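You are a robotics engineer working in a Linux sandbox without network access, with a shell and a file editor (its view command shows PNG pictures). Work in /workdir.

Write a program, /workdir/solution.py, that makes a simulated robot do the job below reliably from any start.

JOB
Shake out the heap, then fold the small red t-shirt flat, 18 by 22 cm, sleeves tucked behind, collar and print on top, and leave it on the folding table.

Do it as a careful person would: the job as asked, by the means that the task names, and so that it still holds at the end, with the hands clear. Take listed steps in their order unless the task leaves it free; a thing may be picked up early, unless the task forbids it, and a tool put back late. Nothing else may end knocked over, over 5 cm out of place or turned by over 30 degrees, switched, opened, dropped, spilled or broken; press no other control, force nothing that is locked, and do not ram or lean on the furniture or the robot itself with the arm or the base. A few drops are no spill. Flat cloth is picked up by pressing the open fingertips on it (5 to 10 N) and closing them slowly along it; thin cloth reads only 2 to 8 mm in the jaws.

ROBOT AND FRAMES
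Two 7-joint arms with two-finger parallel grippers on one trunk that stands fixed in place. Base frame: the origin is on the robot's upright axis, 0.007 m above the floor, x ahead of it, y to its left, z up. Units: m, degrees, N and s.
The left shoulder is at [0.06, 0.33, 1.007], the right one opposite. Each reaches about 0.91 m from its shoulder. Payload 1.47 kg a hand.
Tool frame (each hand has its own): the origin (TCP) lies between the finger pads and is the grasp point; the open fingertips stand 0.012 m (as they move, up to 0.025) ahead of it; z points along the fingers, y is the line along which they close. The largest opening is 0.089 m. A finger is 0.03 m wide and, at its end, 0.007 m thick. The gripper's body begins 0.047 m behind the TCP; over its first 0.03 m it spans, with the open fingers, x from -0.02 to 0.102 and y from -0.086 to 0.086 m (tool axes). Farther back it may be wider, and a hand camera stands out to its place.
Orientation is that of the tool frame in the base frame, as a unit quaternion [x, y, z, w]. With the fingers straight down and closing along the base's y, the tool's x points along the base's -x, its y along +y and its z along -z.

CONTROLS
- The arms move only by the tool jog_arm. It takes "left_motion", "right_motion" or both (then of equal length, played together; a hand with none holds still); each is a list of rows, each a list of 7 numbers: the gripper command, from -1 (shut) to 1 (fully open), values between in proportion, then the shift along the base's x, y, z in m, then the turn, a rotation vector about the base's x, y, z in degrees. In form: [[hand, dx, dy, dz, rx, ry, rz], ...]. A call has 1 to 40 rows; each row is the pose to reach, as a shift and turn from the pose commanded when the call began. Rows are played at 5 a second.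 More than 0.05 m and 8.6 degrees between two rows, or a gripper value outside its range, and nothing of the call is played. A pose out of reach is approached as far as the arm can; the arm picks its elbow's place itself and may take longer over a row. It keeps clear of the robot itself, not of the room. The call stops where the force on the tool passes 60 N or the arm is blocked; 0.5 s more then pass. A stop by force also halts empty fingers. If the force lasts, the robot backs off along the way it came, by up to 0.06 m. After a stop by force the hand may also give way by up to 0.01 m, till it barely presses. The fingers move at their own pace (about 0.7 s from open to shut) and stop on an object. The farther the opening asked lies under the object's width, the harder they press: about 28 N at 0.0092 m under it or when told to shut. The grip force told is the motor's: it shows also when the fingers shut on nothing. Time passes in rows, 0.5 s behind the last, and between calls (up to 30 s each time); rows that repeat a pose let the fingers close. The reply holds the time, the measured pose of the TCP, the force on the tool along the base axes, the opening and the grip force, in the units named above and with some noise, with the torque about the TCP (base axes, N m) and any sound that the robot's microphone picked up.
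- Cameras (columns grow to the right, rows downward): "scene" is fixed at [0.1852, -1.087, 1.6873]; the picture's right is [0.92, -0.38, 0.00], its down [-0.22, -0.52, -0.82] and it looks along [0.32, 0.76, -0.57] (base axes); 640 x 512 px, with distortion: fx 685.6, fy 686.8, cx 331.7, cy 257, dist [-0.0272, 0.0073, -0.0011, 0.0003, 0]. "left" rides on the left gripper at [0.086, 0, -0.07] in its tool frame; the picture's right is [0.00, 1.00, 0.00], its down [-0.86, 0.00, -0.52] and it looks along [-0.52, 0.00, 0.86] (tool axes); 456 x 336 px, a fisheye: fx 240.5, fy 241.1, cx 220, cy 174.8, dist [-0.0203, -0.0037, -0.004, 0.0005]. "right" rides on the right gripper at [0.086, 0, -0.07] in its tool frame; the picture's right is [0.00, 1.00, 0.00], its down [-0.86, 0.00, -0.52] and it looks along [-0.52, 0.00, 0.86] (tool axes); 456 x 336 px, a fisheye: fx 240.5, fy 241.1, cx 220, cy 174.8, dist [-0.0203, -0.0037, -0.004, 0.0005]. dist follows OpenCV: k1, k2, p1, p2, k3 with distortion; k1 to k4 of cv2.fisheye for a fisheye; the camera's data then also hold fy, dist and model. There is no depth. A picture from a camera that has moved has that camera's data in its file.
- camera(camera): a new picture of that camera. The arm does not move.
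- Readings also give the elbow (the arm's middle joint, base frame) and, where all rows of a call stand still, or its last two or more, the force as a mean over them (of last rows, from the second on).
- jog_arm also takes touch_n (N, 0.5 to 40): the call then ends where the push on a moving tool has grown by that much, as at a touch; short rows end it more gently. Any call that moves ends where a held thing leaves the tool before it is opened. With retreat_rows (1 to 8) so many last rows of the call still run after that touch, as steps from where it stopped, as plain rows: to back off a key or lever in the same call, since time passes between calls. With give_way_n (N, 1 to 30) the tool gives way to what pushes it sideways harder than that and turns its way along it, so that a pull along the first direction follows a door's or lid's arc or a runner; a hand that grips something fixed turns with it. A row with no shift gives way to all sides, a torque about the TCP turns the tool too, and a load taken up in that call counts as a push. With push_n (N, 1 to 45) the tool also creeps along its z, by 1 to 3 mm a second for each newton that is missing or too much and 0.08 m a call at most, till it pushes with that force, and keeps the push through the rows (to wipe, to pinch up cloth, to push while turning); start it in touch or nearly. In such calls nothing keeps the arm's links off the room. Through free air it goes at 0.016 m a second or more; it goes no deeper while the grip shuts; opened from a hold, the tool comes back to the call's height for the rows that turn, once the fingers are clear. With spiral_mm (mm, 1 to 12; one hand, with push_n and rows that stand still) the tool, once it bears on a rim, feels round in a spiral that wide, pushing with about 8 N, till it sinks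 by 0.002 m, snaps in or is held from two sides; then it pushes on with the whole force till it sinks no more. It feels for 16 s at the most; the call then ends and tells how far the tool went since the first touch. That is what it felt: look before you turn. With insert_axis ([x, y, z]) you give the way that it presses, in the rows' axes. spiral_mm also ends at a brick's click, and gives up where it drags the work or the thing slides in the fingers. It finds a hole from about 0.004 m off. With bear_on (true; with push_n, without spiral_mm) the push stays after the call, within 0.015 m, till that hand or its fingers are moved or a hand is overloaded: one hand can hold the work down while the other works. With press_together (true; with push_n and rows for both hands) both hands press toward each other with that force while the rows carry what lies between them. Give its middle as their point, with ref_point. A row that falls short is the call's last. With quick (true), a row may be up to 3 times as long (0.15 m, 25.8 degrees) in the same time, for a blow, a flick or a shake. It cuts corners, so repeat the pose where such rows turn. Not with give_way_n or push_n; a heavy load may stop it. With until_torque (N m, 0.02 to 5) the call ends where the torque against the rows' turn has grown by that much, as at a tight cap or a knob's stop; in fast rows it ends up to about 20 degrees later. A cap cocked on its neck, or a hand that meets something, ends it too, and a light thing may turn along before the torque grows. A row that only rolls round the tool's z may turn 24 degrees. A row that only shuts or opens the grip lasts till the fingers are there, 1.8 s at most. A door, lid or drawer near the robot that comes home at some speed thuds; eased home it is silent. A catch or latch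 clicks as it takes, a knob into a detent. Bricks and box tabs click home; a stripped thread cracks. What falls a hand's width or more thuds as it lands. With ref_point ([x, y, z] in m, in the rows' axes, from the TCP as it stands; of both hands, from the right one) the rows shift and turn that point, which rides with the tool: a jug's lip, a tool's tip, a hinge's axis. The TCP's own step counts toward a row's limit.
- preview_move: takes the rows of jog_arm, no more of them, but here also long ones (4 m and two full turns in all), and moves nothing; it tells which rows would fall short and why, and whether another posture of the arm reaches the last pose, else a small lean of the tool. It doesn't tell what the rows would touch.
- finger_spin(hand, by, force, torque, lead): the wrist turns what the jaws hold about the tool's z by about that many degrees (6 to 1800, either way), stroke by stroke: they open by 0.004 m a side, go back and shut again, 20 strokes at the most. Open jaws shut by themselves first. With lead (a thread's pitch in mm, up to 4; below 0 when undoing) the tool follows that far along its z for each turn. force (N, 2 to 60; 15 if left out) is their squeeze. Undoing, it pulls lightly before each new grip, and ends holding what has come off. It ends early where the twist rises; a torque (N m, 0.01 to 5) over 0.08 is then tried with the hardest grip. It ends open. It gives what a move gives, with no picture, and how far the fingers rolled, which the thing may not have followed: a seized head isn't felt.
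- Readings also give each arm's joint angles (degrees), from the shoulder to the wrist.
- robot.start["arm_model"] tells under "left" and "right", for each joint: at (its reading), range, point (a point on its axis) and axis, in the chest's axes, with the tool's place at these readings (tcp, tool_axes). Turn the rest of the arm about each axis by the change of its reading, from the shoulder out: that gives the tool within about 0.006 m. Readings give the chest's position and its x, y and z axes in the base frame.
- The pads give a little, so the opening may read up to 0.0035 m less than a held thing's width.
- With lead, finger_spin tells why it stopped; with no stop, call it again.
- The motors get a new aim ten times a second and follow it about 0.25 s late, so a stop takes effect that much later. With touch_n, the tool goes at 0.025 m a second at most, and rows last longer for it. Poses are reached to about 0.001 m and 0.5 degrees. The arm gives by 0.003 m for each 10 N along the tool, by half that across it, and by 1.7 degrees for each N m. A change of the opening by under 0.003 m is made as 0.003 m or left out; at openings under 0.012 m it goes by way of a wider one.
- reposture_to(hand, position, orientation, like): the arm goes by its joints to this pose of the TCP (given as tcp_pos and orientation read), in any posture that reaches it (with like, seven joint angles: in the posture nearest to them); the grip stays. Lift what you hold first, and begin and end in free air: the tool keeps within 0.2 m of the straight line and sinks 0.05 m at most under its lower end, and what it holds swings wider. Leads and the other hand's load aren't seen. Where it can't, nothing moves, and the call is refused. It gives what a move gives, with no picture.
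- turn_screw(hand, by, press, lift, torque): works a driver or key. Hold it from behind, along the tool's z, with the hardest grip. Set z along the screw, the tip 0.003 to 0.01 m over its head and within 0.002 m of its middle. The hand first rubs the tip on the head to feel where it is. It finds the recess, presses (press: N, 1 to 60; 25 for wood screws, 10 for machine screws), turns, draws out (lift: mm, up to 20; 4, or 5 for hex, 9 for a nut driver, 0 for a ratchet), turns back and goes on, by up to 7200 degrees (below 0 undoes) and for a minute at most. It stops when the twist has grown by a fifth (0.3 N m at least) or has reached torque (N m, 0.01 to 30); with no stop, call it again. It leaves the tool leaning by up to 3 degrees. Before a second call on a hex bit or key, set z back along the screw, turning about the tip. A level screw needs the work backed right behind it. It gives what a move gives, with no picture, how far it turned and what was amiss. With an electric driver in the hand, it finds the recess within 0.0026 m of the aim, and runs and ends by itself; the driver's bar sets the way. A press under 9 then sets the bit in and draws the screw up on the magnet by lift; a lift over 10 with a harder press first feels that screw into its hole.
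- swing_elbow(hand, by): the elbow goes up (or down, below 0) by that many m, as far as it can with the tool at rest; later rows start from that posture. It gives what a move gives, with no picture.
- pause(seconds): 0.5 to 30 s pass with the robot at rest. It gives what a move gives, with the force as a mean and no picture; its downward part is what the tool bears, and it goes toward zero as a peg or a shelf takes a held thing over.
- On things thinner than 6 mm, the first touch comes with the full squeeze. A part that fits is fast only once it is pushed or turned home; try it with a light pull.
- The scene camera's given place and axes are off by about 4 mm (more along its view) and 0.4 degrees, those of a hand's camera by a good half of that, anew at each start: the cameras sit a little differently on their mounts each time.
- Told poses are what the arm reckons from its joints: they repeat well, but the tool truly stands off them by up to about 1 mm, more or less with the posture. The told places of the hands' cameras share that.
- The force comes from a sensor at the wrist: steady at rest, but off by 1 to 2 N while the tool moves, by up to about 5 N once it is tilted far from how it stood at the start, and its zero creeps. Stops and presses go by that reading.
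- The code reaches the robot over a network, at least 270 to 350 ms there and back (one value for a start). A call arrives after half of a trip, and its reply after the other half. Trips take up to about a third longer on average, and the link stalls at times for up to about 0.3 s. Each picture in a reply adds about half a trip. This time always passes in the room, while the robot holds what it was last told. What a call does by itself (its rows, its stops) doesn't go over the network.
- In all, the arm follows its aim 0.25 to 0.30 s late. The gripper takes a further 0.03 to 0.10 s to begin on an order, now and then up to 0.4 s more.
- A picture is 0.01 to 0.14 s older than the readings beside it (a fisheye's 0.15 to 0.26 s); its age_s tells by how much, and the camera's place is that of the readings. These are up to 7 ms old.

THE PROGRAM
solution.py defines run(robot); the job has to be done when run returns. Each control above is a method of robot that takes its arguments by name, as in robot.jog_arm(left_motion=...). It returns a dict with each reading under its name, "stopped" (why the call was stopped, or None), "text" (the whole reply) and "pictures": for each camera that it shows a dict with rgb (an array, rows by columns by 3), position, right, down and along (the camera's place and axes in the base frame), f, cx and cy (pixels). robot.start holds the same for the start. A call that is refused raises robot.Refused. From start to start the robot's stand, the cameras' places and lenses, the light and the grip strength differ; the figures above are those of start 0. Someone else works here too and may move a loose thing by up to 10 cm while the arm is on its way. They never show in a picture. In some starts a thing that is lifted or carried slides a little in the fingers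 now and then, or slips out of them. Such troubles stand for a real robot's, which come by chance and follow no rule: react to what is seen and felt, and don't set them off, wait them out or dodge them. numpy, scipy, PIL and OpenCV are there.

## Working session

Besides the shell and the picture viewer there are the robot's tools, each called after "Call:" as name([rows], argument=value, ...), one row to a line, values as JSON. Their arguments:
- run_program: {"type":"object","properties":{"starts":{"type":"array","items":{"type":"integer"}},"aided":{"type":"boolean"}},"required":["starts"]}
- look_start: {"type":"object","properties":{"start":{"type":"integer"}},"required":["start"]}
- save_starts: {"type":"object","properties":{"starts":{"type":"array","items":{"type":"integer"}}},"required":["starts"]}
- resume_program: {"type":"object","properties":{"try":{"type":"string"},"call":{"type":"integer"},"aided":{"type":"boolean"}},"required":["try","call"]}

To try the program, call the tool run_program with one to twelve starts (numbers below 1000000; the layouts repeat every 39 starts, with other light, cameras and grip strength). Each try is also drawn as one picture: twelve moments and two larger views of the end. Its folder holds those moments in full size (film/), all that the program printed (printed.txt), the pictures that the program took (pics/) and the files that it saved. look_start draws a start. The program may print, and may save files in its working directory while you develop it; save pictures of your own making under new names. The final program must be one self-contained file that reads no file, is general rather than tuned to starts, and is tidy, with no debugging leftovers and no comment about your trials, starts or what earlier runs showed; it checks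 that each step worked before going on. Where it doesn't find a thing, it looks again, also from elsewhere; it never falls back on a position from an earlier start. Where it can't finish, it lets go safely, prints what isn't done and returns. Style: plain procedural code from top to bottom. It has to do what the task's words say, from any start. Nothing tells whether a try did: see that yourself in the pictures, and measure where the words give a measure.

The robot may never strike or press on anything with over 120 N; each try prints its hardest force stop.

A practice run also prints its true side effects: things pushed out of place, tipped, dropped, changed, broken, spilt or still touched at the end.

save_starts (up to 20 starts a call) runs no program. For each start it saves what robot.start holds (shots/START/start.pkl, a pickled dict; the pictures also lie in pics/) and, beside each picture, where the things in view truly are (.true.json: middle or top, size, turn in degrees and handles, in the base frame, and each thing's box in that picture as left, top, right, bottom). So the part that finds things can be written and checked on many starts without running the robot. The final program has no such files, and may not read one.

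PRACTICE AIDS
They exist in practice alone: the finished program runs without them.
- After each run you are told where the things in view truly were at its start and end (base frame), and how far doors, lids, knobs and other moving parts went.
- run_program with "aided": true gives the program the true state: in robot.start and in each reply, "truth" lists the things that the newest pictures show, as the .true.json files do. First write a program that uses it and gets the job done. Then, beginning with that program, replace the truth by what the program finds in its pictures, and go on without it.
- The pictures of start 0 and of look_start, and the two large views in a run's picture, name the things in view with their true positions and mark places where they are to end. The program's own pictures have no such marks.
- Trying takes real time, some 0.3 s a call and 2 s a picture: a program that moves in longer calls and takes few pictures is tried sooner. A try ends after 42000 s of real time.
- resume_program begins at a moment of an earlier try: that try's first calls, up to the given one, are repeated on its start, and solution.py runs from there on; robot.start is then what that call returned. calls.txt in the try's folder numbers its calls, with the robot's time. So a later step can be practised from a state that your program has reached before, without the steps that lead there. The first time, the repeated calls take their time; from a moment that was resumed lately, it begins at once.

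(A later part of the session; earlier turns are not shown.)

View /workdir/pics/a.png

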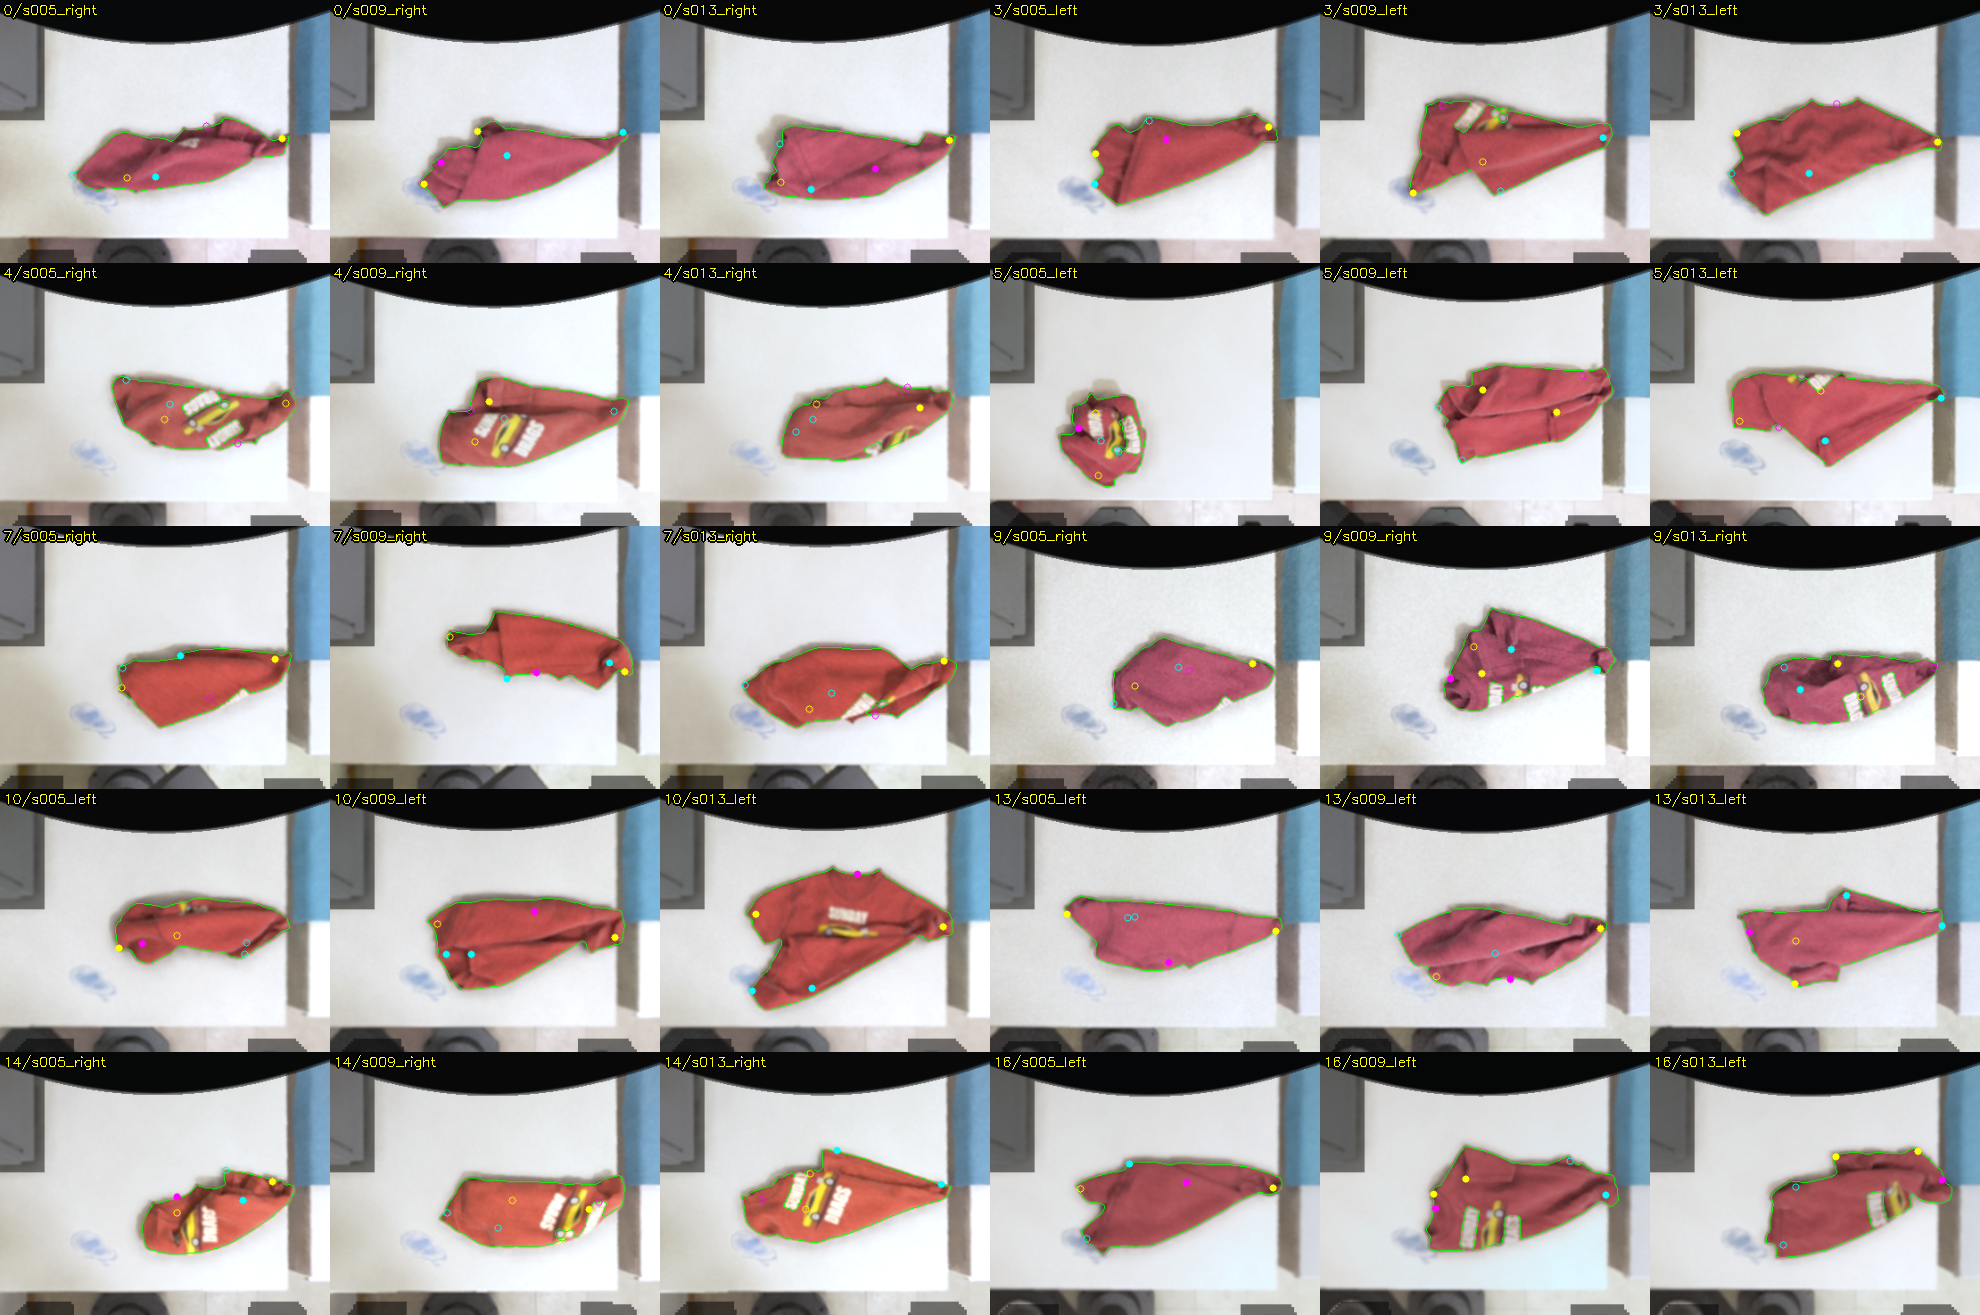

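```bash
cd /workdir/dev && cat parts/10_motion.py
```

```text
import itertools

import cv2
import numpy as np
from scipy import ndimage
from scipy.spatial import cKDTree
from scipy.spatial.transform import Rotation

HANDS = ("left", "right")
OTHER = {"left": "right", "right": "left"}
SIDE = {"left": 1.0, "right": -1.0}
UP = np.array([0.0, 0.0, 1.0])

# All work is planned in the table's frame: z up from its top, x toward the wall, y to the left.
FRONT, BACK, RIGHT, LEFT = -0.20, 0.40, -0.36, 0.64
FURNITURE = np.array([
    [[FRONT, -1.5, -1.0], [1.0, 1.0, 0.0]],        # table and washer
    [[0.07, 0.205, 0.0], [1.0, 1.0, 0.35]],        # towel warmer
    [[0.025, 0.23, 0.13], [0.08, 0.26, 0.27]],     # its handle
    [[0.19, -1.5, 0.51], [1.0, 0.06, 1.0]],        # shelf with its load
    [[0.27, -1.5, 0.42], [1.0, 0.0, 0.52]],        # shelf brackets
    [[0.33, 0.06, 0.0], [1.0, 0.25, 0.25]],        # plug and cord
    [[0.40, -1.5, -1.0], [1.0, 1.0, 2.0]],         # back wall
    [[-2.0, 0.645, -1.0], [1.0, 1.0, 2.0]],        # side wall
    [[-0.72, 0.595, 0.05], [-0.15, 0.7, 0.44]],    # towel rail
])
WRIST_REACH = 0.632
SHUT, WIDE = -1.0, 1.0

rig = {}


# ---------------------------------------------------------------- geometry

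def unit(v):
    v = np.asarray(v, float)
    return v / (np.linalg.norm(v, axis=-1, keepdims=True) + 1e-12)


def heading(degrees):
    return np.array([np.cos(np.radians(degrees)), np.sin(np.radians(degrees))])


def bearing(v):
    return np.degrees(np.arctan2(v[1], v[0]))


def wrap(degrees):
    return (degrees + 180) % 360 - 180


def across(v):
    return np.array([-v[1], v[0]])


def at(xy, z):
    return np.array([xy[0], xy[1], z])


def turn(vector):
    """Rotation matrix of a rotation vector in radians."""
    return cv2.Rodrigues(np.asarray(vector, float))[0]


def turn_between(start, end):
    return cv2.Rodrigues(end @ start.T)[0].ravel()


def fingers_down(yaw, tilt=0.0):
    """Tool axes with the camera on the side `yaw` and the fingertips swung that way by `tilt`."""
    return turn(np.radians(yaw) * UP) @ turn([0, -np.radians(tilt), 0]) @ np.diag([1.0, -1.0, -1.0])


def to_table(point):
    return (np.asarray(point, float) - rig["origin"]) @ rig["axes"]


def set_frame(yaw, origin):
    """Fix the table's frame and express the arm model in it."""
    rig["yaw"], rig["axes"], rig["origin"] = yaw, turn(np.radians(yaw) * UP), np.asarray(origin, float)
    start = rig["start"]
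    chest, chest_axes = np.array(start["chest position"]), np.array(start["chest axes"])
    spin = chest_axes @ rig["axes"]
    for hand in HANDS:
        model = start["arm_model"][hand]
        rig[hand] = {
            "at": np.array(model["at"]),
            "range": np.array(model["range"]),
            "point": to_table(chest + np.array(model["point"]) @ chest_axes),
            "axis": unit(np.array(model["axis"]) @ spin),
            "tcp": to_table(chest + np.array(model["tcp"]) @ chest_axes),
            "tool": Rotation.from_matrix((np.array(model["tool_axes"]) @ spin).T).as_matrix(),
        }


# ---------------------------------------------------------------- arm model

def shoulder(hand):
    return rig[hand]["point"][0]


def arm_pose(hand, joints):
    """TCP, tool axes, joint points and joint axes at these joint angles."""
    arm = rig[hand]
    spin, shift = np.eye(3), np.zeros(3)
    points, axes = np.empty((7, 3)), np.empty((7, 3))
    for i, angle in enumerate(np.radians(joints - arm["at"])):
        points[i], axes[i] = spin @ arm["point"][i] + shift, spin @ arm["axis"][i]
        spin = spin @ turn(arm["axis"][i] * angle)
        shift = points[i] - spin @ arm["point"][i]
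    return spin @ arm["tcp"] + shift, spin @ arm["tool"], points, axes


def follow(hand, joints, point, tool):
    """Joint angles after a short step to a pose, or None where the arm can't take it."""
    limits = rig[hand]["range"]
    for _ in range(10):
        tcp, now, points, axes = arm_pose(hand, joints)
        error = np.concatenate([point - tcp, 0.3 * turn_between(now, tool)])
        if error @ error < 0.001 ** 2:
            inside = np.all(joints > limits[:, 0] + 2) and np.all(joints < limits[:, 1] - 2)
            return joints if inside else None
        jacobian = np.vstack([np.cross(axes, tcp - points).T, 0.3 * axes.T])
        step = jacobian.T @ np.linalg.solve(jacobian @ jacobian.T + 1e-4 * np.eye(6), error)
        joints = joints + np.degrees(step)
    return None


def arm_balls(hand, joints):
    """Spheres (x, y, z, radius) that enclose the arm, its gripper's body and its camera."""
    tcp, tool, points, axes = arm_pose(hand, joints)
    side, root, elbow, wrist = SIDE[hand], points[0], points[3], points[4]
    upper, fore = points[2] - root, side * axes[4]
    centres = [root - 0.11 * UP, root, root - 0.07 * side * axes[1], root + 0.4 * upper - 0.04 * side * axes[1],
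               root + 0.7 * upper, elbow, elbow + 0.08 * side * axes[3], wrist + 0.27 * fore + 0.04 * side * axes[3],
               wrist + 0.18 * fore, wrist + 0.09 * fore, wrist, wrist - 0.06 * side * axes[5]]
    radii = [0.06, 0.06, 0.055, 0.07, 0.055, 0.055, 0.05, 0.065, 0.045, 0.055, 0.045, 0.045]
    body = np.array([[0, 0, -0.25, 0.05], [0, 0, -0.18, 0.05], [0, 0, -0.115, 0.055], [0, 0.05, -0.07, 0.032],
                     [0, -0.05, -0.07, 0.032], [0.095, 0, -0.08, 0.025]])
    return np.vstack([np.column_stack([centres, radii]), np.column_stack([tcp + body[:, :3] @ tool.T, body[:, 3]])])


def room_gap(balls):
    centres = balls[:, None, :3]
    outside = np.maximum(np.maximum(FURNITURE[:, 0] - centres, centres - FURNITURE[:, 1]), 0)
    return (np.linalg.norm(outside, axis=2) - balls[:, 3:]).min()


def arms_gap(one, two):
    return (np.linalg.norm(one[:, None, :3] - two[:, :3], axis=2) - one[:, 3:] - two[:, 3]).min()


def wrist_span(hand, point, tool):
    """How far from its shoulder the wrist has to be for this pose."""
    back = shoulder(hand) - point + 0.247 * tool[:, 2]
    along = back @ tool[:, 2]
    return np.hypot(along, np.sqrt(max(back @ back - along ** 2, 0)) - 0.076)


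def leaned(hand, point, tool):
    """The tool axes, swung away from the shoulder just as far as it takes to reach the point."""
    axis = unit(np.cross(point - shoulder(hand), UP))
    for angle in np.radians(np.arange(0, 86, 1.5)):
        swung = turn(axis * angle) @ tool
        if wrist_span(hand, point, swung) <= WRIST_REACH:
            break
    return swung


# ---------------------------------------------------------------- motion

def note(reply):
    rig["now"] = {**rig["now"], **reply}
    return reply


def tcp_of(hand):
    return to_table(rig["now"][hand + "_tcp_pos"])


def tool_of(hand):
    return rig["axes"].T @ Rotation.from_quat(rig["now"][hand + "_orientation"]).as_matrix()


def force_of(hand):
    return np.array(rig["now"][hand + "_wrist_force"]) @ rig["axes"]


def posture():
    """Both arms as they stand: the state from which a motion is planned."""
    return {hand: {"point": tcp_of(hand), "tool": tool_of(hand), "grip": rig["grip"][hand],
                   "joints": np.array(rig["now"][hand + "_joint angles"])} for hand in HANDS}


def plan(ways, begin=None, step=0.045, swing=8.0, margin=0.012):
    """Rows along waypoints (point, tool, grip[, least rows]) per hand; None if out of reach or too tight."""
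    state = dict(begin or posture())
    balls = {hand: arm_balls(hand, state[hand]["joints"]) for hand in HANDS}
    room = {hand: min(margin, room_gap(balls[hand]) - 0.002) for hand in ways}
    between = min(margin, arms_gap(balls["left"], balls["right"]) - 0.002)
    rows = []
    for goals in zip(*ways.values()):
        first, legs, count = dict(state), {}, 1
        for hand, (point, tool, grip, *least) in zip(ways, goals):
            shift = np.zeros(3) if point is None else point - first[hand]["point"]
            tool = first[hand]["tool"] if tool is None else tool
            if point is not None:
                tool = leaned(hand, point, tool)
            spin = turn_between(first[hand]["tool"], tool)
            legs[hand] = shift, spin, 0.0 if grip is None else grip - first[hand]["grip"]
            count = max(count, np.linalg.norm(shift) / step, np.degrees(np.linalg.norm(spin)) / swing, *least)
        count = int(np.ceil(count))
        for share in np.arange(1, count + 1) / count:
            for hand, (shift, spin, squeeze) in legs.items():
                point, tool = first[hand]["point"] + share * shift, turn(share * spin) @ first[hand]["tool"]
                joints = follow(hand, state[hand]["joints"], point, tool)
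                if joints is None:
                    rig["why"] = hand, "reach", point
                    return None
                balls[hand] = arm_balls(hand, joints)
                if room_gap(balls[hand]) < room[hand]:
                    rig["why"] = hand, "room", point
                    return None
                state[hand] = {"point": point, "tool": tool, "joints": joints,
                               "grip": first[hand]["grip"] + share * squeeze}
            if arms_gap(balls["left"], balls["right"]) < between:
                rig["why"] = "arms", point
                return None
            rows.append({**state, "moving": tuple(ways)})
    return rows


def play(rows, **options):
    """Send planned rows, forty a call; the last reply tells whether they were stopped."""
    hands = [hand for hand in HANDS if any(hand in row["moving"] for row in rows)]
    origin = posture()
    for first in range(0, len(rows), 40):
        batch = rows[first:first + 40]
        motions = {hand + "_motion": [
            [float(np.clip(row[hand]["grip"], SHUT, WIDE)),
             *(rig["axes"] @ (row[hand]["point"] - origin[hand]["point"])).tolist(),
             *np.degrees(rig["axes"] @ turn_between(origin[hand]["tool"], row[hand]["tool"])).tolist()]
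            for row in batch] for hand in hands}
        reply = note(rig["robot"].jog_arm(**motions, **options))
        origin = batch[-1]
        for hand in hands:
            rig["grip"][hand] = origin[hand]["grip"]
        if reply["stopped"]:
            break
    return reply
```

```bash
cd /workdir/dev && cat parts/20_vision.py && cat xlib.py && cat mk.py && cat e7.py
```

```text
# ---------------------------------------------------------------- pictures

CELL = 0.002
MAP_X, MAP_Y = np.arange(-0.30, 0.42, CELL), np.arange(-0.48, 0.64, CELL)
MAP = np.stack(np.meshgrid(MAP_X, MAP_Y, indexing="ij"), -1)
ON_TABLE = (MAP[..., 0] > FRONT) & (MAP[..., 0] < BACK) & (MAP[..., 1] > RIGHT)
OPEN_GRIPPER = np.array([
    [[-0.019, 0.040, -0.06], [0.019, 0.060, 0.016]], [[-0.019, -0.060, -0.06], [0.019, -0.040, 0.016]],
    [[-0.021, 0.045, -0.09], [0.021, 0.092, -0.022]], [[-0.021, -0.092, -0.09], [0.021, -0.045, -0.022]],
    [[-0.04, -0.07, -0.2], [0.04, 0.07, -0.062]],
])


def project(picture, points):
    """Pixels of base-frame points, and which of them the picture covers."""
    rays = np.asarray(points, float) - picture["position"]
    x, y, z = rays @ picture["right"], rays @ picture["down"], rays @ picture["along"]
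    k = picture.get("dist", np.zeros(5))
    if picture.get("model") == "fisheye":
        radius = np.hypot(x, y) + 1e-12
        angle = np.arctan2(radius, z)
        gain = angle * np.polyval([k[3], k[2], k[1], k[0], 1], angle ** 2) / radius
        u, v, covered = x * gain, y * gain, angle < 1.02
    else:
        x, y = x / np.maximum(z, 0.01), y / np.maximum(z, 0.01)
        square = x * x + y * y
        gain = np.polyval([k[4], k[1], k[0], 1], np.minimum(square, 2))
        u = x * gain + 2 * k[2] * x * y + k[3] * (square + 2 * x * x)
        v = y * gain + k[2] * (square + 2 * y * y) + 2 * k[3] * x * y
        covered = (z > 0.01) & (square < 2)
    u, v = picture["cx"] + picture["f"] * u, picture["cy"] + picture.get("fy", picture["f"]) * v
    rows, columns = picture["rgb"].shape[:2]
    return u, v, covered & (u > 1) & (u < columns - 2) & (v > 1) & (v < rows - 2)


def sample(picture, points):
    u, v, covered = project(picture, points)
    return cv2.remap(picture["rgb"], u.astype(np.float32), v.astype(np.float32), cv2.INTER_LINEAR), covered


def behind_boxes(eye, points, boxes):
    rays = points - eye + 1e-9
    hidden = np.zeros(points.shape[:-1], bool)
    for low, high in boxes:
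        one, two = (low - eye) / rays, (high - eye) / rays
        enter, leave = np.minimum(one, two).max(-1), np.maximum(one, two).min(-1)
        hidden |= (enter < leave) & (enter < 1) & (leave > 0)
    return hidden


def hidden_cells(camera, eye):
    """Cells of the map that furniture or the robot hide from a camera."""
    coarse = MAP[1::3, 1::3]
    points = np.dstack([coarse, np.full(coarse.shape[:2], 0.004)])
    hidden = behind_boxes(eye, points, FURNITURE[[1, 3]])
    rays, state = unit(points - eye), posture()
    for hand, arm in state.items():
        tcp, tool = arm["point"], arm["tool"]
        hidden |= behind_boxes((eye - tcp) @ tool, (points - tcp) @ tool, OPEN_GRIPPER)
        for ball in arm_balls(hand, arm["joints"])[:12 if hand == camera else None]:
            offset = ball[:3] - eye
            along = rays @ offset
            hidden |= (along > 0) & (offset @ offset - along ** 2 < (ball[3] + 0.015) ** 2)
    return cv2.resize(hidden.astype(np.float32), MAP.shape[1::-1]) > 0


def top_view(camera, picture):
    """A picture redrawn on the table's plane, with the table's colour made neutral."""
    points = np.dstack([MAP, np.full(MAP.shape[:2], 0.004)])
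    rgb, seen = sample(picture, points @ rig["axes"].T + rig["origin"])
    eye = to_table(picture["position"])
    seen &= ~hidden_cells(camera, eye)
    tone = np.log(cv2.GaussianBlur(rgb.astype(np.float32), (0, 0), 0.6) + 6)
    red = tone[..., 0] - tone[..., 1]
    if (seen & ON_TABLE).sum() > 500:
        bare = seen & ON_TABLE & (red < np.percentile(red[seen & ON_TABLE], 8) + 0.15)
        tone -= np.median(tone[bare], axis=0)
    return {"rgb": rgb, "tone": tone, "seen": seen, "eye": eye}


def disc(radius):
    size = 2 * int(round(radius / CELL)) + 1
    return cv2.getStructuringElement(cv2.MORPH_ELLIPSE, (size, size))


def morph(mask, operation, radius):
    return cv2.morphologyEx(mask.astype(np.uint8), operation, disc(radius)) > 0


def shirt_cells(view):
    """The shirt in a top view: the largest red patch on the table, with its print filled in."""
    tone, seen = view["tone"], view["seen"]
    red, yellow = tone[..., 0] - tone[..., 1], tone[..., 1] - tone[..., 2]
    strong = seen & ON_TABLE & (red > 0.45)
    if strong.sum() < 100:
        return np.zeros_like(seen)
    cloth = seen & (red > 0.42 * np.median(red[strong])) & (ON_TABLE | (red > yellow + 0.2))
    cloth |= seen & (yellow > 0.6) & (MAP[..., 0] > FRONT + 0.012) & morph(cloth, cv2.MORPH_DILATE, 0.02)
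    cloth = morph(morph(cloth, cv2.MORPH_CLOSE, 0.004), cv2.MORPH_OPEN, 0.004)
    labels, count = ndimage.label(cloth)
    sizes = np.bincount(labels[ON_TABLE], minlength=count + 2)[1:]
    return ndimage.binary_fill_holes(labels == 1 + sizes.argmax())

import pickle, time
def init(robot):
    st={**START0,**{k:v for k,v in robot.start.items() if k not in('arm_model','chest position','chest axes')}}
    rig.update(robot=robot,start=st,now=robot.start,n=0,w=time.time())
    if 'left_tcp_pos' not in robot.start: rig['now']=robot.pause(seconds=0.5)
    rig['grip']={h:(rig['now'][h+'_gripper_width']/0.0445-1 if rig['now'][h+'_gripper_width']>0.02 else -1.0) for h in HANDS}
    set_frame(YAW,ORG)
def go(ways,step=0.045,swing=8,margin=0.012,**kw):
    rows=plan(ways,step=step,swing=swing,margin=margin)
    if rows is None: raise RuntimeError(str(rig['why']))
    r=play(rows,**kw)
    if r['stopped'] and 'as was asked' not in r['stopped']: print('  stopped',r['stopped'])
    for h in ways:
        e=np.linalg.norm(tcp_of(h)-rows[-1][h]['point']); dq=np.abs(rows[-1][h]['joints']-r[h+'_joint angles']).max()
        if not r['stopped'] and 'push_n' not in kw and (e>0.005 or dq>8): print('  short',h,round(e,3),rows[-1][h]['joints'].round(),r[h+'_joint angles'])
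    for l in r['text'].split('\n'):
        if l and not l.startswith(('t:','left_','right_','chest','left joints','right joints','stops so','hardest','stopped in')): print('  >',l)
    return r
def status(tag=''):
    r=rig['now']
    print(tag,'t',r['t'],'wall',round(time.time()-rig['w']),*[f"{h[0]} {tcp_of(h).round(3)} w{r[h+'_gripper_width']} F{force_of(h).round(1)}" for h in HANDS])
def snap(c='scene',tag=''):
    r=rig['robot'].camera(camera=c); p=r['pictures'][c]; rig['n']+=1
    t=[t for t in r.get('truth',[]) if 'shirt' in t['name']]
    if t:
        t=t[0]; rig['truth']={k:(to_table(v) if k in('centre','corners','own_corners','neck') else v) for k,v in t.items()}
        if c=='scene': print('  snap',rig['n'],tag,{k:(np.round(v,3).tolist() if isinstance(v,np.ndarray) else v) for k,v in rig['truth'].items() if k not in('name','box','corners','centre')})
    pickle.dump(dict(pic=p,R=rig['axes'],o=rig['origin'],truth=rig.get('truth'),tag=tag,r={k:v for k,v in rig['now'].items() if k not in('pictures','text')}),open(f"s{rig['n']:03d}_{c}.pkl",'wb'))
    return p
def radial(h,p,tilt=0): return fingers_down(bearing(np.asarray(p)[:2]-shoulder(h)[:2]),tilt)
def homes(h):
    out=[]
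    for r in (0.3,0.36,0.42,0.48):
        for a in range(-120,121,10):
            p=at(shoulder(h)[:2]+r*heading(a),0.33)
            if p[0]<-0.2 and p[1]<0.48: out.append(p)
    nom=to_table([0.33,0.2*SIDE[h],1.15])
    return sorted(out,key=lambda p:np.linalg.norm(p-nom))
def home(h):
    p=rig.get('home'+h,homes(h)[0]); return p,radial(h,p),WIDE
def gohome0():
    for h in HANDS:
        q=np.array(rig['now'][h+'_joint angles']); ax=arm_pose(h,q)[3][6]
        for p in homes(h):
            rows=plan({h:[(0.5*(p+tcp_of(h)),turn(-ax*np.radians(q[6])*0.45)@tool_of(h),None),(p,radial(h,p),None)]},swing=20)
            if rows: rig['home'+h]=p; play(rows,quick=True); break
        else: raise RuntimeError(rig['why'])
def xpinch(pts,g=0.0,z0=0.12,force=7):
    go({h:[(at(p,z0+0.08),radial(h,p),g),(at(p,0.045),radial(h,p),g)] for h,p in pts.items()})
    for h,p in pts.items():
        go({h:[(at(p,0.005),None,g)]},touch_n=4,step=0.01)
    status('touch')
    go({h:[(None,None,g,1),(None,None,-1,6),(None,None,-1,1)] for h in pts},push_n=force)
    status('pinched')
def seq(*a): return {h:[k[h] for k in a] for h in a[0]}
def lookouts(h,y=-0.06):
    for x in np.arange(0.0,-0.4,-0.04):
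        for z in (0.58,0.52):
            tilt=31+7-np.degrees(np.arctan2(x+0.23,z)); M=fingers_down(0,tilt)
            p=np.array([x,y,z])-M@[0.086,0,-0.07]
            if wrist_span(h,p,M)<0.625: yield p,M,WIDE
def xlook(h,y=-0.06):
    for w in lookouts(h,y):
        rows=plan({h:[w]},step=0.09,swing=16)
        if rows: play(rows+rows[-1:],quick=True); break
    else: print('no lookout',rig['why'])
    return top_view(h,snap(h))
import builtins
def print(*a,**k):
    with open('log.txt','a') as f: builtins.print(*a,**k,file=f)
def gripof(w): return w/0.0445-1
def tipz(M): return -0.0245*M[2,2]+0.015*abs(M[2,0])
def pinch_plans(h,p,closing,opening,tol=0):
    az=bearing(p-shoulder(h)[:2]); C=[]
    for dev in (0,-15,15,-30,30,-50,50,-70,70,90):
        for s in (90,-90):
            for tilt in (0,15,30,45):
                yaw=closing+s+dev; C.append((abs(dev)+0.7*tilt+0.15*abs(wrap(yaw-az)),yaw,tilt))
    for _,yaw,tilt in sorted(C):
        M=fingers_down(yaw,tilt); q=at(p,tipz(M)+0.016)
        if abs(wrap(yaw-az))>135 or wrist_span(h,q,M)>WRIST_REACH: continue
        g=gripof(opening); mid=0.5*(tcp_of(h)+at(p,0.2))
        rows=plan({h:[(at(p,0.16),M,g),(at(p,0.07),M,g,2),(q,M,g,2)]},step=0.09,swing=20)
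        if rows: yield rows
def close(hands,force=8,n=5):
    go({h:[(None,None,None,n),(tcp_of(h)+0.001*UP,None,-1,5),(None,None,-1,1)] for h in hands},push_n=force,margin=0)
def drop(h,w=0.04):
    go({h:[(tcp_of(h)+0.001*UP,None,gripof(w),2),(tcp_of(h)+0.13*UP,None,None)]})
def tip_of(mask,d,depth=0.022):
    P=MAP[mask]; t=P[np.argmax(P@d)]; near=P[np.linalg.norm(P-t,axis=1)<0.05]; inw=unit(near.mean(0)-t)
    return t+depth*inw,inw
import sys
from util import *
def block(starts):
    D={}
    for i in starts:
        R,o=true_frame(i);s=load(i)
        D[i]=(np.degrees(np.arctan2(R[1,0],R[0,0])).item(),o.tolist(),{k:s[k] for k in('arm_model','chest position','chest axes','left_tcp_pos')})
    return f"\nDEV={D!r}\n"+'''
def pickstart(robot):
    global YAW,ORG,START0,NO
    NO=min(DEV,key=lambda i:np.linalg.norm(np.array(DEV[i][2]['left_tcp_pos'])-robot.start.get('left_tcp_pos',0)))
    YAW,ORG,START0=DEV[NO]; init(robot)
'''
src=''.join(open(f).read() for f in sorted(glob.glob('parts/[12]*.py')))
open('/workdir/solution.py','w').write(src+open('xlib.py').read()+block(map(int,sys.argv[2:]))+open(sys.argv[1]).read())
def run(robot):
    pickstart(robot); gohome0()
    h=min(HANDS,key=lambda h:np.linalg.norm(shoulder(h)[:2]-[0,-0.05])); o=OTHER[h]
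    k=list(DEV).index(NO)
    A,B=np.array([-0.04,0.17]),np.array([0.03,-0.33])
    if abs(YAW)<20: A=np.array([0.0,0.10]); go({o:[(np.array([-0.33,0.17,0.25]),fingers_down(-60,0),1)]})
    for cyc in range(4):
        v=xlook(h); m=shirt_cells(v); snap(tag='lying'); print('area',m.sum()*CELL**2)
        if cyc==3: break
        P=MAP[m]; c=P.mean(0)
        if cyc==0:
            Q=P[P[:,0]>-0.17]; d=unit(Q[np.argmax(np.linalg.norm(Q-c,axis=1))]-c)
        else: d=unit(A-B)
        p,inw=tip_of(m&(MAP[...,0]>-0.19),d,0.02 if k%2==0 else 0.012)
        play(next(pinch_plans(h,p,bearing(inw)+(90 if k%2==0 else 0),0.05 if cyc else 0.035)),quick=True)
        close([h]); status('pinched')
        top=at(A,0.56)
        go({h:[(at(p,0.15),None,None),(top,radial(h,top,30),None)]},step=0.07,swing=16,quick=True)
        if k//2%2==0: sh=[(top-0.13*UP,None,None),(top,None,None)]*3
        else: sh=[(top+[0,-0.12,0],None,None),(None,None,None),(top,None,None),(None,None,None)]*2
        go({h:sh+[(None,None,None,2)]},step=0.14,swing=24,quick=True)
        status('shaken'); snap(tag='hanging'); snap(h)
        go({h:[(at(A+0.25*(B-A),0.36),radial(h,A,10),None),(at(B,0.045),radial(h,B),None)]})
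        drop(h)
    status('end')
```

```bash
cd /workdir/dev && cat fake.py fres.py util.py mont.py dv.py; ls /workdir/runs | head -80
```

```text
"""kinematic stand-in for the robot, for dry runs"""
import sys,importlib.util,copy
from util import *
import kin
from scipy.spatial.transform import Rotation as Rot
class Fake:
    class Refused(Exception): pass
    def __init__(s,i):
        s.start=load(i); s.r={k:v for k,v in s.start.items() if k not in('pictures','arm_model')}; s.r['text']=''; s.r['truth']=list(things(i).values()); s.z=true_frame(i)[1][2]
    def preview_move(s,**k): return dict(s.r)
    def pause(s,**k): return dict(s.r)
    def camera(s,camera): return {**s.r,'pictures':{camera:s.start['pictures'][camera]}}
    def jog_arm(s,left_motion=None,right_motion=None,quick=False,touch_n=None,**k):
        s.r['stopped']=None
        for h,rows in(('left',left_motion),('right',right_motion)):
            if rows is None: continue
            assert 1<=len(rows)<=40
            p0=np.array(s.r[h+'_tcp_pos']);M0=Rot.from_quat(s.r[h+'_orientation']);q=s.r[h+'_joint angles'];lp,lM=p0,M0
            for row in rows:
                p=p0+row[1:4];M=Rot.from_rotvec(row[4:],degrees=True)*M0
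                assert np.linalg.norm(p-lp)<=0.05*(3 if quick else 1),np.linalg.norm(p-lp)
                assert np.degrees((M*lM.inv()).magnitude())<=8.6*(3 if quick else 1)
                if touch_n and p[2]<s.z+0.025: s.r['stopped']='the force on the tool changed by as much as was asked';p,M=lp,lM;break
                q=kin.track(s.start['arm_model'][h],q,p,M.as_matrix(),1);lp,lM=p,M
            s.r.update({h+'_tcp_pos':p.tolist(),h+'_orientation':M.as_quat().tolist(),h+'_joint angles':list(q),h+'_gripper_width':max(0.003,(row[0]+1)*0.0445)});n=len(rows)
        s.r['t']=round(s.r['t']+0.85+0.2*n,1)
        return dict(s.r)
if __name__=='__main__':
    os.makedirs('/tmp/fake',exist_ok=True);os.chdir('/tmp/fake')
    for i in sys.argv[1:]:
        sp=importlib.util.spec_from_file_location('sol','/workdir/solution.py');m=importlib.util.module_from_spec(sp);sp.loader.exec_module(m)
        print('=== start',i)
        try: m.run(Fake(int(i)))
        except RuntimeError as e:
            import traceback; print('FAIL',e,[f.lineno for f in traceback.extract_tb(e.__traceback__)],traceback.extract_tb(e.__traceback__)[-2].line)
"""dry run from a saved reading: fres.py start pkl"""
from fake import *
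f=Fake(int(sys.argv[1])); r=pickle.load(open(sys.argv[2],'rb'))['r']; r={k:v for k,v in r.items() if k.startswith(('left_','right_'))}; f.r.update(r); f.start.update(r)
os.chdir('/tmp/fake')
sp=importlib.util.spec_from_file_location('sol','/workdir/solution.py');m=importlib.util.module_from_spec(sp);sp.loader.exec_module(m); m.run(f)
import pickle,numpy as np,json,cv2,glob,os
def load(i):
    return pickle.load(open(f'/workdir/shots/{i}/start.pkl','rb'))
def things(i):
    th={}
    for c in ['scene','left','right']:
        for t in json.load(open(f'/workdir/shots/{i}/pics/000_{c}.true.json'))['things']: th[t['name']]=t
    return th
def Rz(a): return np.array([[np.cos(a),-np.sin(a),0],[np.sin(a),np.cos(a),0],[0,0,1]])
def true_frame(i):
    th=things(i)
    if 'towel warmer door' in th and 'folding table' not in th:
        d=th['towel warmer door']; v=np.array(d['pivot'])-np.array(d['handles'][0])
        # in table frame pivot (0.074,0.629), handle (0.034,0.245)
        a=np.arctan2(v[1],v[0])-np.arctan2(0.384,0.040); R=Rz(a)
        return R,np.array(d['handles'][0])-R@np.array([0.034,0.245,0.2])
    if 'folding table' not in th: return None,None
    T=th['folding table']; return Rz(np.radians(T['yaw']+90)),np.array(T['top'])
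def project(pic,P):
    P=np.asarray(P,float); d=P-np.asarray(pic['position'])
    x=d@np.asarray(pic['right']);y=d@np.asarray(pic['down']);z=d@np.asarray(pic['along'])
    k=pic['dist']
    if pic['model']=='fisheye':
        r=np.hypot(x,y)+1e-12; t=np.arctan2(r,z); t2=t*t
        td=t*(1+t2*(k[0]+t2*(k[1]+t2*(k[2]+t2*k[3])))); u=x/r*td; v=y/r*td; ok=t<1.15
    else:
        ok=z>0.05; z=np.maximum(z,0.05); x=x/z;y=y/z;r2=x*x+y*y; g=1+r2*(k[0]+r2*(k[1]+r2*k[4]))
        u=x*g+2*k[2]*x*y+k[3]*(r2+2*x*x); v=y*g+k[2]*(r2+2*y*y)+2*k[3]*x*y; ok&=r2<1.2
    return np.stack([np.where(ok,pic['cx']+pic['f']*u,-9),np.where(ok,pic['cy']+pic['fy']*v,-9)],-1)
def ray(pic,uv):
    K=np.array([[pic['f'],0,pic['cx']],[0,pic['fy'],pic['cy']],[0,0,1]])
    uv=np.asarray(uv,float).reshape(-1,1,2)
    n=(cv2.fisheye.undistortPoints if pic['model']=='fisheye' else cv2.undistortPoints)(uv,K,np.asarray(pic['dist'],float)).reshape(-1,2)
    d=n[:,:1]*np.asarray(pic['right'])+n[:,1:]*np.asarray(pic['down'])+np.asarray(pic['along'])
    return d/np.linalg.norm(d,axis=1,keepdims=True)
"""mont.py cols width files... -> pics/a.png"""
import sys
from util import *
def tile(ims,cols,w,out='/workdir/pics/a.png',labels=None):
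    h=int(w*ims[0].shape[0]/ims[0].shape[1]); ims=[cv2.resize(i,(w,h),interpolation=cv2.INTER_AREA if i.shape[1]>w else cv2.INTER_CUBIC) for i in ims]
    if labels:
        for i,l in zip(ims,labels):
            cv2.putText(i,l,(3,14),0,0.45,(0,0,0),3);cv2.putText(i,l,(3,14),0,0.45,(0,255,255),1)
    while len(ims)%cols: ims.append(np.zeros_like(ims[0]))
    cv2.imwrite(out,np.vstack([np.hstack(ims[k:k+cols]) for k in range(0,len(ims),cols)]))
def rd(f): return np.ascontiguousarray(pickle.load(open(f,'rb'))['pic']['rgb'][:,:,::-1]) if f.endswith('pkl') else cv2.imread(f)
if __name__=='__main__':
    fs=sys.argv[3:]; tile([rd(f) for f in fs],int(sys.argv[1]),int(sys.argv[2]),labels=[f.split('start')[-1] for f in fs])
"""dev helpers that load the solution's parts"""
import sys,re
from util import *
import util
from mont import tile
for f in sorted(glob.glob('/workdir/dev/parts/*.py')): exec(compile(open(f).read(),f,'exec'))
def restore(f):
    d=pickle.load(open(f,'rb'))
    st=d.get('start') or load(int(re.search(r'_start(\d+)',f).group(1))%39)
    rig.update(start=st,now=d['r'],grip={h:1 for h in HANDS}); set_frame(np.degrees(np.arctan2(d['R'][1,0],d['R'][0,0])),d['o'])
    return d
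def view_of(f):
    d=restore(f); v=top_view(f.split('_')[-1][:-4],d['pic']); v['truth']=d.get('truth'); v['tag']=d.get('tag'); return v
def px(p): return int(round((MAP_Y[-1]-p[1])/CELL)),int(round((MAP_X[-1]-p[0])/CELL))
def draw(v,mask=None,truth=True):
    im=np.clip(np.exp(v['tone'])*215,0,255)[...,::-1]; im=255*(im/255)**0.8; im[~v['seen']]*=0.5
    im=np.ascontiguousarray(im[::-1,::-1].astype(np.uint8))
    if mask is not None: cv2.drawContours(im,cv2.findContours(np.ascontiguousarray(mask[::-1,::-1]).astype(np.uint8),0,1)[0],-1,(0,255,0),1)
    if truth and v.get('truth'):
        for k,p in enumerate([*v['truth']['own_corners'],v['truth']['neck']]): cv2.circle(im,px(p),4,[(255,255,0),(255,255,0),(0,255,255),(0,255,255),(255,0,255)][k],-1 if p[2]>0.004 else 1)
    return im
def crop(im): return im[40:335,170:540]
if __name__=='__main__':
    ims=[];fs=sys.argv[3:]
    for f in fs:
        v=view_of(f); ims.append(crop(draw(v,shirt_cells(v))))
    tile(ims,int(sys.argv[1]),int(sys.argv[2]),labels=[f.split('start')[-1][:-4] for f in fs])
002_start1
004_start0
005_start1
005_start3
005_start7
006_start1
007_start1
008_start1
009_start0
009_start10
009_start11
009_start13
009_start14
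009_start16
009_start3
009_start4
009_start5
009_start7
009_start8
009_start9
```

```bash
cd /workdir/dev && python3 dv.py 6 300 $(for s in 0 10 11 13 14 16 3 4 5 7 8 9; do ls ../runs/009_start$s/s009_*.pkl ../runs/009_start$s/s013_*.pkl 2>/dev/null; done); ls ../runs/00[2-8]_*/; cat ../start0/pics/000_scene.json | head -50
```

```text
../runs/002_start1/:
pics

../runs/004_start0/:
calls.txt
film
film.png
pics
printed.txt
s001_scene.pkl
s002_right.pkl
s003_scene.pkl
s004_right.pkl
s005_scene.pkl
s006_scene.pkl
s007_right.pkl
solution.py

../runs/005_start1/:
calls.txt
film
film.png
pics
printed.txt
s001_scene.pkl
s002_scene.pkl
s003_scene.pkl
s004_right.pkl
s005_left.pkl
solution.py

../runs/005_start3/:
calls.txt
film
film.png
pics
printed.txt
s001_scene.pkl
s002_scene.pkl
s003_scene.pkl
s004_left.pkl
s005_right.pkl
solution.py

../runs/005_start7/:
calls.txt
film
film.png
pics
printed.txt
s001_scene.pkl
s002_scene.pkl
s003_scene.pkl
s004_right.pkl
s005_left.pkl
solution.py

../runs/006_start1/:
calls.txt
film
film.png
pics
printed.txt
s001_scene.pkl
s002_scene.pkl
s003_scene.pkl
s004_scene.pkl
s005_scene.pkl
s006_right.pkl
solution.py

../runs/007_start1/:
calls.txt
film
film.png
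pics
printed.txt
s001_right.pkl
s002_scene.pkl
s003_right.pkl
s004_scene.pkl
solution.py

../runs/008_start1/:
calls.txt
film
film.png
pics
printed.txt
solution.py
{"position": [0.1852, -1.087, 1.6873], "right": [0.9235, -0.3836, 0.0], "down": [-0.218, -0.5249, -0.8228], "along": [0.3156, 0.7598, -0.5684], "f": 685.6, "cx": 331.7, "cy": 257.0, "fy": 686.8, "dist": [-0.0272, 0.0073, -0.0011, 0.0003, 0], "model": "radial", "age_s": 0.107}
```

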